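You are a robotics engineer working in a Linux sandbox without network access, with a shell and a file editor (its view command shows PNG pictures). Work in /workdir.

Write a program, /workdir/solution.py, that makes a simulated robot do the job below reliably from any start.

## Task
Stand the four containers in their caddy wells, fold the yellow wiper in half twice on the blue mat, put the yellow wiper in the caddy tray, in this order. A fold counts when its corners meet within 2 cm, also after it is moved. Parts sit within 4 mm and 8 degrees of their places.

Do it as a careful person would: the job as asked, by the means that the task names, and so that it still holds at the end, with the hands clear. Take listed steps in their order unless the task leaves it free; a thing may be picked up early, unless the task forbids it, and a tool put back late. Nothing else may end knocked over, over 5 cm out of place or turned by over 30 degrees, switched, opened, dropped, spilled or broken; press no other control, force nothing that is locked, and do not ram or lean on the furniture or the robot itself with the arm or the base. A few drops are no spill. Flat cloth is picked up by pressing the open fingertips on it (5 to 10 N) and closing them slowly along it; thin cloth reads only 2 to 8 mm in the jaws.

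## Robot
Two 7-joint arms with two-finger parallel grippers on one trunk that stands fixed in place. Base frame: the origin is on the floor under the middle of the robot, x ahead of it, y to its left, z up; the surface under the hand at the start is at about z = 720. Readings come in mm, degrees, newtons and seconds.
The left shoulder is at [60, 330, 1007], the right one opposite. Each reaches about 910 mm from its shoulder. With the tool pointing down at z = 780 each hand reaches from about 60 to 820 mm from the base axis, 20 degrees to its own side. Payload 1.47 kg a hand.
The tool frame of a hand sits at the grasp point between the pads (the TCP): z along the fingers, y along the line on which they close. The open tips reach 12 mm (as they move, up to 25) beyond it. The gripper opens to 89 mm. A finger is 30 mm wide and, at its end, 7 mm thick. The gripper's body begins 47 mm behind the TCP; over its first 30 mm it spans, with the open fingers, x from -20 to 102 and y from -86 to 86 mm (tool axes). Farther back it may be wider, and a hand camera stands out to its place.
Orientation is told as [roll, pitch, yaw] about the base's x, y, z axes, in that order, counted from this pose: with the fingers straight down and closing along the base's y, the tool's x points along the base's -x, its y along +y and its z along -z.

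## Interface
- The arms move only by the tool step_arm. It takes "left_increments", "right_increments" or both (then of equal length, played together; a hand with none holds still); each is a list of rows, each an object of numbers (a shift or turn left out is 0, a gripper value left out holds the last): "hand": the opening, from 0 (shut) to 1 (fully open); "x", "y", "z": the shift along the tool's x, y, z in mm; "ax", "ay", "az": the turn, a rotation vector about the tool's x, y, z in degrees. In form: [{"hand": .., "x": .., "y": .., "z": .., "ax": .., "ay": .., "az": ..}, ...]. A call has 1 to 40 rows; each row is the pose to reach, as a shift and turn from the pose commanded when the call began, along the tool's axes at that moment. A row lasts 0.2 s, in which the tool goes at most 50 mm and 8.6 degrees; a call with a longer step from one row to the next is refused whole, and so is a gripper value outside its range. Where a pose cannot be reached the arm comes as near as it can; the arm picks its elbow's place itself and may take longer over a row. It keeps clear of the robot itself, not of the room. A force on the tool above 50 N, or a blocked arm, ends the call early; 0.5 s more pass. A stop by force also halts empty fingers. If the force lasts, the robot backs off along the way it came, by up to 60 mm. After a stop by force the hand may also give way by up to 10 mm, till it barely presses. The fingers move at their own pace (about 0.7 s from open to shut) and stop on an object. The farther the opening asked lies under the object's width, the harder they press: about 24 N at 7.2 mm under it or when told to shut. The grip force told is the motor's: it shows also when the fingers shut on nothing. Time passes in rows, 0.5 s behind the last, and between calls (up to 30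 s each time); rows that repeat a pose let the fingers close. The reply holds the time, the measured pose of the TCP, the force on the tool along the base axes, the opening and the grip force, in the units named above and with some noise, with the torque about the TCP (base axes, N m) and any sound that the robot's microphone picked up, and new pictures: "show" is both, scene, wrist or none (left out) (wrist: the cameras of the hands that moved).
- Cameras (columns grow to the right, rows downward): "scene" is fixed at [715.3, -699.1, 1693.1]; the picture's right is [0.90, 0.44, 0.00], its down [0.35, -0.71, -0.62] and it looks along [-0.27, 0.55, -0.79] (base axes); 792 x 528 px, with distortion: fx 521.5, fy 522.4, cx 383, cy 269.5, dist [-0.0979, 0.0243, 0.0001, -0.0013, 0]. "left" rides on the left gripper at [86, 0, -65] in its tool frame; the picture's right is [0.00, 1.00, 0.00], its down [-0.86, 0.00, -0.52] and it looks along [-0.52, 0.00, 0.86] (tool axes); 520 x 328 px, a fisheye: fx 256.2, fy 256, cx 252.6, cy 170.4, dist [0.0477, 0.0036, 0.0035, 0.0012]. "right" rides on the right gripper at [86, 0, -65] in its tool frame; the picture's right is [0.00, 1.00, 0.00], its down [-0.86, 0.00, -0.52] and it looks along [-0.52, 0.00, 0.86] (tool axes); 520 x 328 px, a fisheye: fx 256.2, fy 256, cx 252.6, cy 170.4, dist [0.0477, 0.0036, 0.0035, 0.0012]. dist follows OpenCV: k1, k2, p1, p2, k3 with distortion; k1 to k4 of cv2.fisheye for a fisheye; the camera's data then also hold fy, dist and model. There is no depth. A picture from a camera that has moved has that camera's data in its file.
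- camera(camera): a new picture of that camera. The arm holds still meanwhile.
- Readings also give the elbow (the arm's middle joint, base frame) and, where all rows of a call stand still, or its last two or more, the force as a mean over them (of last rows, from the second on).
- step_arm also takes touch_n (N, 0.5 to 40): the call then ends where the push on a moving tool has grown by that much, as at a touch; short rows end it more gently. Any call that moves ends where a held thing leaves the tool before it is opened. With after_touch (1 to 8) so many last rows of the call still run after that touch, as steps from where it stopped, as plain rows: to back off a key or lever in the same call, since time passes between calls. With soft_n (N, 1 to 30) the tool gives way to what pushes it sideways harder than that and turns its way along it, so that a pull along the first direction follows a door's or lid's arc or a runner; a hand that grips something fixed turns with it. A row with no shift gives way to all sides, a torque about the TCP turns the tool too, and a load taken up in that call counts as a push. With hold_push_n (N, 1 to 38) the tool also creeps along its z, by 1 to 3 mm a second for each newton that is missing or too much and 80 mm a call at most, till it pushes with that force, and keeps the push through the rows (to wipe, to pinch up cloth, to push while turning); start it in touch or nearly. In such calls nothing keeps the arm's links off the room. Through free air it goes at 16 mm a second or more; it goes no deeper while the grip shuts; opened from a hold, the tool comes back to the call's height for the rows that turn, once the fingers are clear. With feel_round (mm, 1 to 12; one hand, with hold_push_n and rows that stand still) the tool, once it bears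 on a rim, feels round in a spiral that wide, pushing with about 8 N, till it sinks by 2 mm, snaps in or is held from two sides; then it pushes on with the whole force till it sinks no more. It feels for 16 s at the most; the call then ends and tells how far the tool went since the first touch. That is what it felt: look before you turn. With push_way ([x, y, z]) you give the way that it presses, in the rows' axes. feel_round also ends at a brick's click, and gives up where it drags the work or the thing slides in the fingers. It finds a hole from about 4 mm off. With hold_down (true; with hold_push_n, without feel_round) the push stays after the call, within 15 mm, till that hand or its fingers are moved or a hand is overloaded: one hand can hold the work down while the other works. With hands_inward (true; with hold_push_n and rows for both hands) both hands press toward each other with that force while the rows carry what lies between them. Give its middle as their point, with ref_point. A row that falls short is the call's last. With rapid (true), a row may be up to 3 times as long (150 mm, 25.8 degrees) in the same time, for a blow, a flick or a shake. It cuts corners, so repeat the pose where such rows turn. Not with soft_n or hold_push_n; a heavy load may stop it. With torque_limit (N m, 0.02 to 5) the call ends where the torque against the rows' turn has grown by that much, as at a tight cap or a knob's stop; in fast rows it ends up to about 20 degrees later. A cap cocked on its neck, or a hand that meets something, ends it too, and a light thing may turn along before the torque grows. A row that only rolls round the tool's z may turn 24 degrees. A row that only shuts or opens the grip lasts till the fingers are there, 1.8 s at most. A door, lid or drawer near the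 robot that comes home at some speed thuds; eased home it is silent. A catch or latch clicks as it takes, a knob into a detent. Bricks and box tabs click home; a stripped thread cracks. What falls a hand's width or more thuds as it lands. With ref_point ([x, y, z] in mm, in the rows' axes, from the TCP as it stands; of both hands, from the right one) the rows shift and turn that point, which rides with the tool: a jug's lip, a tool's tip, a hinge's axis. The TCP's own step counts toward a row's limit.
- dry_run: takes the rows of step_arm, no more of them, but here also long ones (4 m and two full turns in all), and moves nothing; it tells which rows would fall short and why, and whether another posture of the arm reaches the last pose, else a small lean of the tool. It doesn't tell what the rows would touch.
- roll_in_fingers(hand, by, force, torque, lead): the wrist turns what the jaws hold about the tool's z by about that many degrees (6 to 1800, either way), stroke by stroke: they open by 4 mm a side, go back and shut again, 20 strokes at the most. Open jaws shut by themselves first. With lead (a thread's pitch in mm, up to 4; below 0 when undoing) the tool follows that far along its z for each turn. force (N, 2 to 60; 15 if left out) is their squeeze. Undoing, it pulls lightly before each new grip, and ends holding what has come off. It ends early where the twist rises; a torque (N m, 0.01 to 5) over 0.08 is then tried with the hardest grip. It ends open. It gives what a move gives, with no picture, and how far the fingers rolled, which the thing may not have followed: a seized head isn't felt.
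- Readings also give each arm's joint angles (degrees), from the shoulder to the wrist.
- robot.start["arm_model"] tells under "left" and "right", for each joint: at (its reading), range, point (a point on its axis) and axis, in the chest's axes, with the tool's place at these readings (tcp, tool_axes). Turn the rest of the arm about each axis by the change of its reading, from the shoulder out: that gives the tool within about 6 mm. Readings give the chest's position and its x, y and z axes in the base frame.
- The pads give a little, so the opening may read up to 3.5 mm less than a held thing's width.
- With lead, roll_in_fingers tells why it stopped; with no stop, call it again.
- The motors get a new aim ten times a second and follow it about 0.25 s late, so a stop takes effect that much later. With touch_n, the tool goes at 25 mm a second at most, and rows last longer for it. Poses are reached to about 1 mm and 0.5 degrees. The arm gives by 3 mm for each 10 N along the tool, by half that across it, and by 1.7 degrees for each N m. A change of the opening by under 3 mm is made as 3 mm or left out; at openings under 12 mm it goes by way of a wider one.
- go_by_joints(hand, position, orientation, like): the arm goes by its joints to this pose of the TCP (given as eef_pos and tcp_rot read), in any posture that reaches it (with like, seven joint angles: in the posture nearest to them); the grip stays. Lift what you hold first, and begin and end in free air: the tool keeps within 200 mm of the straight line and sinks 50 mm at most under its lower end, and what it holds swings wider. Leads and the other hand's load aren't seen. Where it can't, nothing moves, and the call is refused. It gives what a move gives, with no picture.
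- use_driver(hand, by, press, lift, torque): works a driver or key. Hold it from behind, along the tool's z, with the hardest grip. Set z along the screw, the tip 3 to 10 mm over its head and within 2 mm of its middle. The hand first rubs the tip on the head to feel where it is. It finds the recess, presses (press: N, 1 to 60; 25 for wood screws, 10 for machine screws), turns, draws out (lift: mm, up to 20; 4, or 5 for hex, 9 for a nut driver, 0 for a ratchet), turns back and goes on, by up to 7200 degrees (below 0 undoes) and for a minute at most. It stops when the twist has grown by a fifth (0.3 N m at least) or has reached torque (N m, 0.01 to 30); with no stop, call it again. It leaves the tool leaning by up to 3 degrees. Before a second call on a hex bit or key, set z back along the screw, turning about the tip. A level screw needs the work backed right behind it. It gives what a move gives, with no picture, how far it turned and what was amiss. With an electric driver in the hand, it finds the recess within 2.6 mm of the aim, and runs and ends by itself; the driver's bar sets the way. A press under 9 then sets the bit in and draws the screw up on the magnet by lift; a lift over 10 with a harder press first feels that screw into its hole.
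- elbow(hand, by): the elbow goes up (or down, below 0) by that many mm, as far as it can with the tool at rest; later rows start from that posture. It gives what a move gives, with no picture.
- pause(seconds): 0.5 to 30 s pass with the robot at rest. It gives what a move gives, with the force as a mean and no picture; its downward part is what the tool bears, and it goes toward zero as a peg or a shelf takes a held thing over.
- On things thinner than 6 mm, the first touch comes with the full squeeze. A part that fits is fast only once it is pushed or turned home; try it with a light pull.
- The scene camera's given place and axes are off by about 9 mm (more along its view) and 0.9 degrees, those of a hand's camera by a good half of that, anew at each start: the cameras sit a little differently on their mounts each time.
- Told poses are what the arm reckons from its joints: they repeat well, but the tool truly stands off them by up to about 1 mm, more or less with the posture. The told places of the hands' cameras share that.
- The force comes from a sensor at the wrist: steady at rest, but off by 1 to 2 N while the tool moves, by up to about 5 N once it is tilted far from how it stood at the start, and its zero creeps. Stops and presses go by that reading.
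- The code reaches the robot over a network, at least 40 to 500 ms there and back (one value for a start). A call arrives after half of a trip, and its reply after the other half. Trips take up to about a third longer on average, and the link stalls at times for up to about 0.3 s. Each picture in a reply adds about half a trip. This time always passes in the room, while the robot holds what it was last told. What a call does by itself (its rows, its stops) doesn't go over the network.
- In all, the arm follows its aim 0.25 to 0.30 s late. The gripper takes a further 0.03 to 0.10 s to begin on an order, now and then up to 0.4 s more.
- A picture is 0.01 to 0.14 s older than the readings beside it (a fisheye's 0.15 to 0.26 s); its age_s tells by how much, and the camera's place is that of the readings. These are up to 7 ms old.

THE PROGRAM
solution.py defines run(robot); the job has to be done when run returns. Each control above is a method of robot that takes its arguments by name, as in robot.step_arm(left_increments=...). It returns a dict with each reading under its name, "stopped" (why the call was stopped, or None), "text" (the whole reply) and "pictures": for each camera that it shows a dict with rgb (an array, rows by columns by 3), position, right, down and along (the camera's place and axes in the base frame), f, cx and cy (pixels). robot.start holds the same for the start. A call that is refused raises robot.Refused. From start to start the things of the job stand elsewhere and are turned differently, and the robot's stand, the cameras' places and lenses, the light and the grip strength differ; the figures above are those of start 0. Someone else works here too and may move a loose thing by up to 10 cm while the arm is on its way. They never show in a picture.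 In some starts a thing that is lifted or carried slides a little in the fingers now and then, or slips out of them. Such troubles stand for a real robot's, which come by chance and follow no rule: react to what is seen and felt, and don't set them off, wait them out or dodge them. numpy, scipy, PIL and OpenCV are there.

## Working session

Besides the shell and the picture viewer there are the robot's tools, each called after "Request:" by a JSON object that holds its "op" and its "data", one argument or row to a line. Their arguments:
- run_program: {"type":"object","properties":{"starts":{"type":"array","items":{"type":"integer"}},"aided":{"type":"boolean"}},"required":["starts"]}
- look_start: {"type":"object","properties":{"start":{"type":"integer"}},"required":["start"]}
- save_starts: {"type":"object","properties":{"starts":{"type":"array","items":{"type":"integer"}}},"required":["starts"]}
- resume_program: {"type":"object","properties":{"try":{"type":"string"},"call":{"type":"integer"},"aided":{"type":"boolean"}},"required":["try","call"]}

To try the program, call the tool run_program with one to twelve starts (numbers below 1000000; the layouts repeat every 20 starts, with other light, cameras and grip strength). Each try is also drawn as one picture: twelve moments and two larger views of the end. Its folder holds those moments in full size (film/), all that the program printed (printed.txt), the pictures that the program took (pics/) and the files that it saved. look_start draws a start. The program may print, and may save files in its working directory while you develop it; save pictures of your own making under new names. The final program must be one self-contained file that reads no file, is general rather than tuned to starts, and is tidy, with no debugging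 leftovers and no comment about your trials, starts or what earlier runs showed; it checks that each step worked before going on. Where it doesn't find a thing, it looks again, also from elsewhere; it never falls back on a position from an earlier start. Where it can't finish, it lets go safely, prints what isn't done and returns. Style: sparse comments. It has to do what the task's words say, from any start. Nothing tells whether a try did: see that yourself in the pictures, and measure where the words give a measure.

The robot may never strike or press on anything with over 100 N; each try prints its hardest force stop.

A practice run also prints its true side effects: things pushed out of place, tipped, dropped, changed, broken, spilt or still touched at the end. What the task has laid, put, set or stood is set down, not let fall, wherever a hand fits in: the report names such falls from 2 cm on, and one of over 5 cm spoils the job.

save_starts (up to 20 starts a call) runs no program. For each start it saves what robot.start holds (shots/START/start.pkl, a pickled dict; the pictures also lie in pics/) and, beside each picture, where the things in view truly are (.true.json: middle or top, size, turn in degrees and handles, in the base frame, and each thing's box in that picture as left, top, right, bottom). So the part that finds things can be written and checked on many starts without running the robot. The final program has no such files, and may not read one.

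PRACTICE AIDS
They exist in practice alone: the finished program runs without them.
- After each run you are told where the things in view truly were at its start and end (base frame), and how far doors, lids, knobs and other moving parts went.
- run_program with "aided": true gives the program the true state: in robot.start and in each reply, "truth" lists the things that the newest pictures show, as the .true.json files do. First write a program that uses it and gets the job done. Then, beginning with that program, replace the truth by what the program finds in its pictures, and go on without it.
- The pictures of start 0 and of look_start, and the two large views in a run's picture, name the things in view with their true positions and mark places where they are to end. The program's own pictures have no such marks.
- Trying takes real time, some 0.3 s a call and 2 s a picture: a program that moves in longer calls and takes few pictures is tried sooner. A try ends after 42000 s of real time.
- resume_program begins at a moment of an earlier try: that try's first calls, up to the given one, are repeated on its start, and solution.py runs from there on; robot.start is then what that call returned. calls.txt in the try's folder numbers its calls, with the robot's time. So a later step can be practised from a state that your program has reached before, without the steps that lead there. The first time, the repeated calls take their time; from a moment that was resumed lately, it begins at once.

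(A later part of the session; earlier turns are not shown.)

View /workdir/dev/m.png

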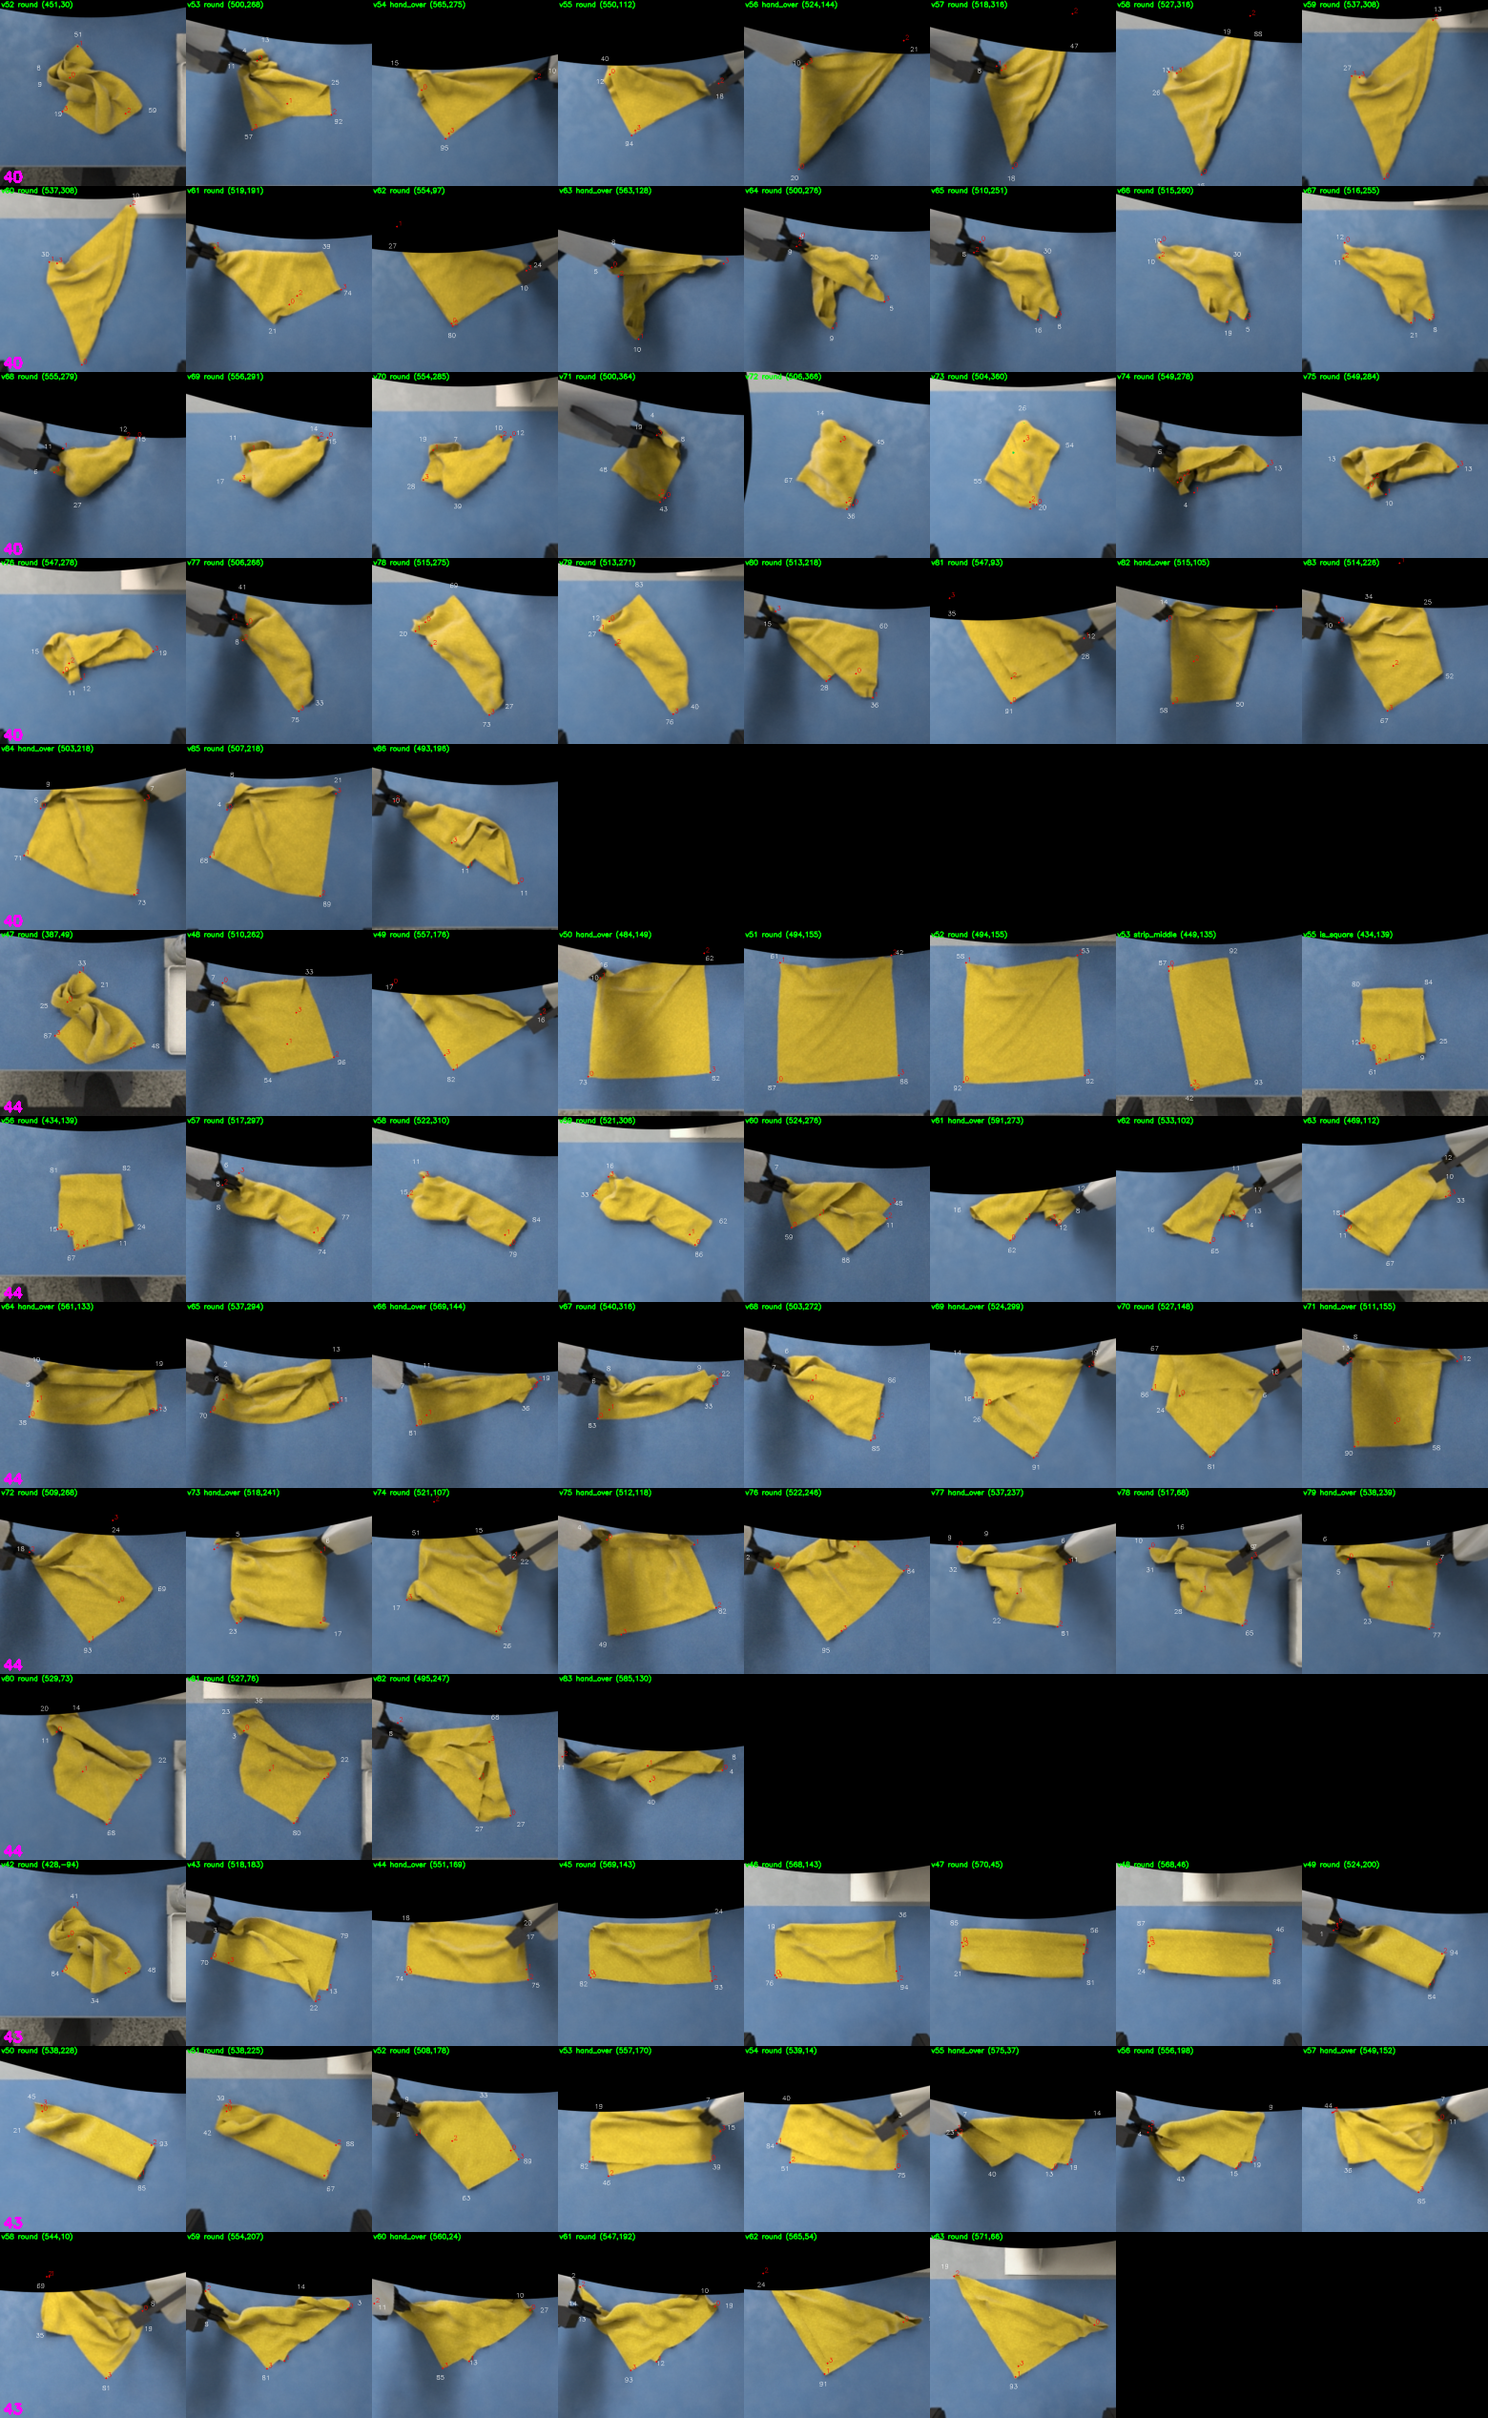

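```bash
cd /workdir; wc -l src/*.py dev/m2.py dev/dbg.py mk.sh; cat mk.sh; cat dev/m2.py; cat dev/dbg.py; cat dev/edit.py
```

```text
   281 src/p1_base.py
   408 src/p2_vision.py
   548 src/p3_bench.py
   637 src/p4_cloth.py
    10 dev/m2.py
   123 dev/dbg.py
     2 mk.sh
  2009 total
#!/bin/sh
cd /workdir; cat src/p*.py dev/dbg.py "$@" > solution.py; python3 -m py_compile solution.py
SPREAD_ROUNDS, FOLD_TRIES, FOLDS_WANTED, TIME_CAP, VARIANTS = 24, 14, 3, 1350, [5.5, 7]
_run = run
def run(robot):
    try:
        _run(robot)
    except TimeUp:
        note("RESULT timeup")
    except Exception as t:
        import traceback; note("CRASH", traceback.format_exc()[-900:])
    note("wall", time.time() - _D["t0"])


import pickle, time
np.set_printoptions(precision=1, suppress=True, linewidth=200)
_log = open("log.txt", "w")
_D = dict(n=0, truth={}, t0=time.time())
def note(*a):
    print(*[("%.2f" % x if isinstance(x, (float, np.floating)) else x) for x in a], file=_log, flush=True)
def keep(hand, reply, mount):
    _D["n"] += 1
    for t in reply.get("truth") or []:
        _D["truth"][t["name"]] = t
    pickle.dump((reply["pictures"][hand], mount, reply.get("truth")), open("v%03d_%s.pkl" % (_D["n"], hand), "wb"))
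def off(c, spot):
    t = _D["truth"].get(c.name)
    return "v%d" % _D["n"], (np.round(spot - t["centre"][:2], 1).tolist() if t else None)
def corners_true():
    t = _D["truth"].get("yellow wiper")
    return np.array(t["own_corners"]) if t else None
def tell(tag):
    C = corners_true()
    if C is not None:
        note("  T", tag, str(C.astype(int).tolist()).replace(" ", ""), "d", str(np.r_[norm(C - np.roll(C, -1, 0)), norm(C[:2] - C[2:])].round().astype(int).tolist()).replace(" ", ""), _D["truth"]["yellow wiper"]["lies_open"])
def peek(tag):
    if _D.get("aided"):
        r = _D["robot"].camera(camera="scene")
        for t in r.get("truth") or []:
            _D["truth"][t["name"]] = t
        tell(tag)
_look = Bench.look
def _look2(self, hand):
    _D["robot"], _D["aided"] = self.robot, "truth" in self.robot.start
    _D["view"] = _look(self, hand)
    return _D["view"]
Bench.look = _look2
def show(o):
    import sys; tag = sys._getframe(2).f_code.co_name; tag = sys._getframe(3).f_code.co_name if tag == 'look' else tag
    v = _D["view"]; c = o.middle; H = 225
    im = np.ascontiguousarray(v.sample(v.rgb, lift(plane_grid(c, H, 1.0), 722))[::-1, ::-1, ::-1]).astype(np.uint8)
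    px = lambda p: (int(round(H - (p[1] - c[1]))), int(round(H - (p[0] - c[0]))))
    for k in o.corners():
        cv2.putText(im, "%d" % (k.quality * 100), px(k.tip - 16 * k.legs.sum(0) + [-5, 10]), 0, .5, (255, 255, 255), 1)
    C = corners_true()
    for i, p in enumerate(C if C is not None else []):
        cv2.circle(im, px(p), 2, (0, 0, 255), -1); cv2.putText(im, str(i), px(p + [3, -3, 0]), 0, .5, (0, 0, 255), 1)
    cv2.putText(im, "v%d %s (%d,%d)" % (_D["n"], tag, *c), (3, 16), 0, .55, (0, 255, 0), 2)
    cv2.imwrite("c%03d.png" % _D["n"], im)
    tell("v%d %s" % (_D["n"], tag))
def save_bench(b):
    pickle.dump((b.mounts, b.middle, b.caddy, b.heap, b.gains, b.ends), open("bench.pkl", "wb"))
def load_bench(robot, path):
    b = Bench(robot)
    b.arms.state = robot.pause(seconds=0.5)
    b.mounts, b.middle, b.caddy, b.heap, *more = pickle.load(open(path, "rb"))
    if more: b.gains, b.ends = more
    b.seated = set(CONTAINERS)
    _D["robot"], _D["aided"] = robot, "truth" in robot.start
    return b
def pairs_true(tag):
    C = corners_true()
    if C is not None:
        note("  P", tag, {"%d%d" % (i, j): (C[i] - C[j]).astype(int).tolist() for i in range(4) for j in range(i) if norm(C[i] - C[j]) < 70})
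def dump(arms, tag=""):
    note("  DUMP", tag, arms.state["stopped"], [l for l in arms.state["text"].split("\n") if not l.startswith(("left_", "right_", "chest", "t:", "left joints", "right joints"))])
    for h in HANDS:
        note("    ", h, np.array(arms.pose(h)), arms.read(h, "joint angles"), arms.read(h, "elbow"), arms.width(h))
def pick_case(cases, first):
    import os
    case = cases[int(os.path.basename(os.getcwd())[:3]) - first]
    note("case", case)
    return case
def short(arms):
    for l in arms.state["text"].split("\n"):
        if "out of reach" in l or "left the tool" in l or "blocked" in l:
            note("  SHORT", l.replace("out of reach, approached as far as the arm can", "")[:150], [np.round(arms.pose(h)).astype(int).tolist() for h in HANDS], "t", arms.state["t"])
def stack_true(p):
    C = corners_true()
    return None if C is None else (turned(C[:, :2] - p.tip, -p.diagonal).T.round().astype(int).tolist(), round(true_gap()))
def true_gap():
    C = corners_true()
    return norm(C[:, None] - C).max()
def closeups(p):
    if not p.bench.in_tray(p.middle, -60) and p.fan < 50 and np.all(np.abs(p.size - 148) < 28):
        for d in (-130, 0, 130):
            p.arms.move({"right": within_reach("right", view_pose(p.tip + d * heading(p.diagonal), 165, p.diagonal + 90))}, rest=2, speed=240)
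            p.bench.look("right")
        note("  closeups", _D["n"] - 2)
def my_start():
    import os
    return int(os.getcwd().split("start")[-1])
def stack3(p):
    C = corners_true()
    if C is None: return None
    d = C - C.mean(0)
    return np.vstack([turned(d[:, :2], -p.diagonal).T, C[:, 2] - 720]).round().astype(int).tolist(), round(true_gap())
def nearest_true(tip):
    C = corners_true()
    if C is None: return None
    d = norm(C[:, :2] - tip)
    return int(d.argmin()), np.sort(d)[:2].round().tolist()
def along_true(tip, turn):
    C = corners_true()
    return None if C is None else ((C[:, :2] - tip) @ heading(turn)).round().tolist()
def spans(tag, turn, centre=None, look=True):
    if not _D.get("aided"): return
    if look and tag != "strip":
        for t in _D["robot"].camera(camera="scene").get("truth") or []: _D["truth"][t["name"]] = t
    C = corners_true(); L = turned(C[:, :2] - (C[:, :2].mean(0) if centre is None else centre), -turn)
    note("  LOCAL", tag, str(np.c_[L, C[:, 2] - 720].round().astype(int).tolist()).replace(" ", ""))
def variant():
    _D["folds"] = _D.get("folds", 0) + 1
    v = VARIANTS[(_D["folds"] + my_start()) % len(VARIANTS)]
    note("VARIANT", v)
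    return v
def go_on():
    note("PASSED", _D["folds"])
    return _D["folds"] >= FOLDS_WANTED
class TimeUp(Exception): pass
def time_up(t):
    if t > TIME_CAP: raise TimeUp()
FOLDS_WANTED, TIME_CAP, VARIANTS = 1, 1e9, [76]
def tip_depth():
    return (18.0, 26.0)[my_start() % 2]
import re
def sub(path, old, new):
    s = open(path).read()
    assert s.count(old) == 1, (path, s.count(old), old[:70])
    open(path, "w").write(s.replace(old, new))
def between(path, a, b, new):
    s = open(path).read()
    assert s.count(a) == 1, (path, s.count(a), a)
    i = s.index(a); j = s.index(b, i + 1)
    open(path, "w").write(s[:i] + new + s[j:])
P1, P2, P3, P4 = ("/workdir/src/" + n for n in ("p1_base.py", "p2_vision.py", "p3_bench.py", "p4_cloth.py"))
```

```bash
cd /workdir; cat src/p1_base.py
```

```text
"""Stand four containers in their wells, fold the wiper twice and put it in the tray.

Lengths are in mm, angles in degrees, all in the base frame.
"""
import itertools
from collections import namedtuple
from contextlib import suppress

import cv2
import numpy as np
from scipy import ndimage
from scipy.optimize import least_squares
from scipy.spatial.transform import Rotation

HANDS = ("left", "right")
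SIDE = {"left": 1, "right": -1}
OTHER = {"left": "right", "right": "left"}
SHOULDER = {"left": np.array([60.0, 330.0, 1007.0]), "right": np.array([60.0, -330.0, 1007.0])}
ARM_SPAN, WRIST_BACK, WRIST_SIDE = 649.0, 247.0, 76.0
CAMERA_MOUNT = np.array([86.0, 0.0, -65.0])
JAW_SPAN, FINGERTIP = 89.0, 24.0
MAT_Z, MAT_DEPTH = 720.0, 410.0
VIEW_PITCH = 19.0

# A tool pose: yaw 0 has the camera on the robot's side, pitch tips the fingers toward the camera, roll sideways.
Pose = namedtuple("Pose", "x y z yaw pitch roll", defaults=(0.0, 0.0))


class Trouble(Exception):
    """A step did not work and may be tried again."""


def heading(angle):
    return np.array([np.cos(np.radians(angle)), np.sin(np.radians(angle))])


def bearing(v):
    return np.degrees(np.arctan2(v[1], v[0]))


def wrap(angle, period=360.0):
    return (angle + period / 2) % period - period / 2


def norm(v):
    return np.linalg.norm(v, axis=-1)


def unit(v):
    return v / max(norm(v), 1e-9)


def lift(xy, z):
    xy = np.asarray(xy, float)
    return np.concatenate([xy, np.broadcast_to(z, xy.shape[:-1])[..., None]], -1)


def tool_axes(yaw, pitch=0.0, roll=0.0):
    return Rotation.from_euler("xyz", [roll, pitch, yaw], degrees=True).as_matrix() @ np.diag([-1.0, 1.0, -1.0])


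def turn_of(step):
    """At most how far the tool turns in a step from one pose to another."""
    return np.hypot(np.abs(step[..., 3]) + np.abs(step[..., 5]), step[..., 4])


def azimuth(hand, xy):
    return bearing(np.asarray(xy[:2]) - SHOULDER[hand][:2])


def wrist_turn(hand, pose):
    """Turn of the last joint from its middle, which has the camera pointing away from the shoulder."""
    return wrap(pose.yaw - azimuth(hand, pose) - 180)


def wound(hand, pose):
    """The pose, its yaw counted the way round that keeps the wrist off its stops."""
    return pose._replace(yaw=azimuth(hand, pose) + 180 + wrist_turn(hand, pose))


def arm_span(hand, pose):
    """The distance from the shoulder to the wrist."""
    along = tool_axes(*pose[3:])[:, 2]
    q = np.array(pose[:3]) - WRIST_BACK * along - SHOULDER[hand]
    return np.hypot(q @ along, norm(q - (q @ along) * along) - WRIST_SIDE)


def reach_margin(hand, pose):
    return min(ARM_SPAN - arm_span(hand, pose), arm_span(hand, pose) - 170)


def reachable(hand, pose, margin=12.0, turn=155.0):
    return reach_margin(hand, pose) > margin and abs(wrist_turn(hand, pose)) < turn


def fingertips(pose):
    return pose[:3] + FINGERTIP * tool_axes(*pose[3:])[:, 2]


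def tilted(pose, tilt):
    """The pose, tilted about the fingertips so that they point this way (degrees along x and y)."""
    axes = Rotation.from_rotvec([tilt[1], -tilt[0], 0], degrees=True).as_matrix() @ tool_axes(*pose[3:])
    roll, pitch, yaw = Rotation.from_matrix(axes * [-1, 1, -1]).as_euler("xyz", degrees=True)
    return Pose(*(fingertips(pose) - FINGERTIP * axes[:, 2]), pose.yaw + wrap(yaw - pose.yaw), pitch, roll)


def over_mat(xy, height, yaw):
    """The upright pose that has the fingertips this high over the mat."""
    return Pose(xy[0], xy[1], MAT_Z + FINGERTIP + height, yaw)


def within_reach(hand, pose, least_span=205.0):
    """The pose, tilted as far as the arm needs to reach it."""
    for tilt in np.arange(0, 36, 1.0) * np.sign(arm_span(hand, pose) - ARM_SPAN / 2):
        found = tilted(pose, tilt * heading(azimuth(hand, pose)))
        if least_span < arm_span(hand, found) < ARM_SPAN - 15:
            break
    return found


def view_pose(xy, height, yaw, pitch=VIEW_PITCH):
    """The pose that puts the hand's camera this high over a point of the mat."""
    return Pose(*(lift(xy, MAT_Z + height) - tool_axes(yaw, pitch) @ CAMERA_MOUNT), yaw, pitch)


class View:
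    """A fisheye picture with its camera; `mount` corrects the camera's told place and axes, `gain` its colour cast."""

    def __init__(self, picture, mount, gain):
        self.picture = picture
        self.rgb = (np.asarray(picture["rgb"]) * gain).astype(np.float32)
        self.remount(mount)

    def remount(self, mount):
        told = np.array([self.picture[k] for k in ("right", "down", "along")], float).T
        self.origin = np.array(self.picture["position"], float) + told @ mount[:3]
        self.axes = told @ Rotation.from_rotvec(mount[3:], degrees=True).as_matrix()

    def _radius(self, t):
        k, s = self.picture["dist"], t * t
        return t * (1 + s * (k[0] + s * (k[1] + s * (k[2] + s * k[3]))))

    def project(self, points):
        c, q = self.picture, (np.asarray(points, float) - self.origin) @ self.axes
        r = np.maximum(np.hypot(q[..., 0], q[..., 1]), 1e-9)
        scale = self._radius(np.arctan2(r, q[..., 2])) / r
        return q[..., :2] * scale[..., None] * [c["f"], c["fy"]] + [c["cx"], c["cy"]]

    def rays(self, pixels):
        c = self.picture
        q = (np.asarray(pixels, float) - [c["cx"], c["cy"]]) / [c["f"], c["fy"]]
        r = np.maximum(norm(q), 1e-9)
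        grid = np.linspace(0, 1.5, 600)
        t = np.interp(r, self._radius(grid), grid)
        return lift(q * (np.sin(t) / r)[..., None], np.cos(t)) @ self.axes.T

    def on_plane(self, pixels, z):
        d = self.rays(pixels)
        return self.origin[:2] + d[..., :2] * ((z - self.origin[2]) / np.minimum(d[..., 2], -1e-3))[..., None]

    def sees(self, points, border):
        uv = self.project(points)
        return np.all((uv > border) & (uv < np.array(self.rgb.shape[1::-1]) - border), -1)

    def sample(self, image, points):
        """The image's values at these points of the room, zero outside the picture."""
        uv = self.project(points)
        count = uv.size // 2
        padded = np.zeros((-(-count // 512) * 512, 2), np.float32)
        padded[:count] = uv.reshape(-1, 2)
        out = cv2.remap(image, padded.reshape(-1, 512, 2), None, cv2.INTER_LINEAR)
        return out.reshape((-1,) + image.shape[2:])[:count].reshape(uv.shape[:-1] + image.shape[2:])


class Arms:
    """Straight moves in the base frame, for one hand or both."""

    def __init__(self, robot):
        self.robot = robot
        self.state = robot.start

    def read(self, hand, name):
        return np.array(self.state[f"{hand}_{name}"], float)

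    def frame(self, hand):
        roll, pitch, yaw = self.read(hand, "tcp_rot")
        return self.read(hand, "eef_pos"), tool_axes(yaw, pitch, roll)

    def pose(self, hand):
        """The measured pose, its yaw counted the way that the wrist is wound."""
        position, (roll, pitch, yaw) = self.read(hand, "eef_pos"), self.read(hand, "tcp_rot")
        wound = azimuth(hand, position) + 180 + SIDE[hand] * self.read(hand, "joint angles")[6]
        return Pose(*position, wound + wrap(yaw - wound), pitch, roll)

    def width(self, hand):
        return float(self.read(hand, "grip_width"))

    def rows(self, hand, poses, opening=None):
        position, axes = self.frame(hand)
        rows = []
        for pose in poses:
            shift = axes.T @ (np.array(pose[:3]) - position)
            turn = Rotation.from_matrix(axes.T @ tool_axes(*pose[3:])).as_rotvec(degrees=True)
            rows.append(dict(zip(("x", "y", "z", "ax", "ay", "az"), map(float, [*shift, *turn]))))
            if opening is not None:
                rows[-1]["hand"] = float(np.clip(opening / JAW_SPAN, 0, 1))
        return rows

    def send(self, rows, **options):
        try:
            self.state = self.robot.step_arm(**{f"{h}_increments": r for h, r in rows.items()}, **options)
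        except self.robot.Refused as refusal:
            raise Trouble(f"a move was refused ({refusal})") from refusal
        short(self)  #D
        return self.state["stopped"]

    def play(self, tracks, opening=None, **options):
        """Pass through these poses, one a row, with rows put in where a step is too long."""
        paths = np.array([[self.pose(h), *track] for h, track in tracks.items()])
        paths[..., 3] = np.unwrap(paths[..., 3], period=360)
        steps = np.diff(paths, axis=1)
        parts = 1 + np.maximum(norm(steps[..., :3]) / 49.5, turn_of(steps) / 8.4).max(0).astype(int)
        paths = paths[:, :1] + np.cumsum(np.repeat(steps / parts[:, None], parts, 1), 1)
        for first in range(0, paths.shape[1], 40):
            stopped = self.send({h: self.rows(h, p[first:first + 40], opening) for h, p in zip(tracks, paths)}, **options)
            if stopped:
                return stopped
        return None

    def move(self, goals, speed=200.0, opening=None, rest=0, **options):
        """Go straight to the goals."""
        legs, steps = {}, 1
        for hand, goal in goals.items():
            legs[hand] = start, end = np.array([self.pose(hand), wound(hand, goal)])
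            steps = max(steps, norm(end[:3] - start[:3]) / (0.2 * speed), turn_of(end - start) / 8)
        shares = np.r_[np.linspace(0, 1, int(np.ceil(steps)) + 1)[1:], np.ones(rest)]
        return self.play({h: [Pose(*(a + (b - a) * s)) for s in shares] for h, (a, b) in legs.items()},
                         opening, **options)

    def go(self, goals, **options):
        stopped = self.move(goals, **options)
        short = [h for h, goal in goals.items() if norm(self.read(h, "eef_pos") - goal[:3]) > 8]
        if stopped or short:
            raise Trouble(f"a move ended early ({stopped or 'out of reach'})")

    def rise(self, hands, z, **options):
        low = {h: self.pose(h)._replace(z=z) for h in hands if self.pose(h).z < z - 2}
        low = {h: pose if reach_margin(h, pose) > 8 else within_reach(h, pose) for h, pose in low.items()}
        if low:
            self.move(low, **options)

    def grip(self, hands, opening):
        return self.send({h: [{"hand": float(np.clip(opening / JAW_SPAN, 0, 1))}] for h in hands})

    def feel_down(self, hand, z, force=4.0, speed=12.0):
        """Lower the hand to z or to a touch; tells whether it touched."""
        return bool(self.move({hand: self.pose(hand)._replace(z=z)}, speed=speed, touch_n=force))

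    def raise_elbows(self, hands=HANDS):
        """Straight moves let the elbows sink sideways, where they meet the trunk or the other arm."""
        for hand in hands:
            aside = (self.read(hand, "elbow") - SHOULDER[hand])[:2] @ heading(azimuth(hand, self.pose(hand)) + 90)
            if abs(aside) > 60:
                before = np.r_[self.pose(hand), self.state["t"]]  #D
                with suppress(self.robot.Refused):
                    self.state = self.robot.elbow(hand=hand, by=250)
                note("  elbow", hand, round(aside), round((self.read(hand, "elbow") - SHOULDER[hand])[:2] @ heading(azimuth(hand, self.pose(hand)) + 90)), np.r_[self.pose(hand), self.state["t"]] - before)  #D

    def park(self, hands):
        """Bring the hands to their own sides, with the elbows up."""
        homes = {h: Pose(380.0, 550.0 if h == "left" else -480.0, 1020.0, 180.0) for h in hands}
        away = [h for h in hands if norm(self.read(h, "eef_pos") - homes[h][:3]) > 10]
        self.rise(away, 930.0)
        if away:
            self.move({h: homes[h] for h in away}, speed=240)
        for hand in away:
            if abs(self.read(hand, "joint angles")[2]) > 35 or norm(self.read(hand, "eef_pos") - homes[hand][:3]) > 10:
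                like = [-SIDE[hand] * azimuth(hand, homes[hand]), -20, 0, 125, 0, 75, 0]
                with suppress(self.robot.Refused):
                    self.state = self.robot.go_by_joints(hand=hand, position=list(homes[hand][:3]),
                                                         orientation=[0, 0, 180], like=[float(a) for a in like])
```

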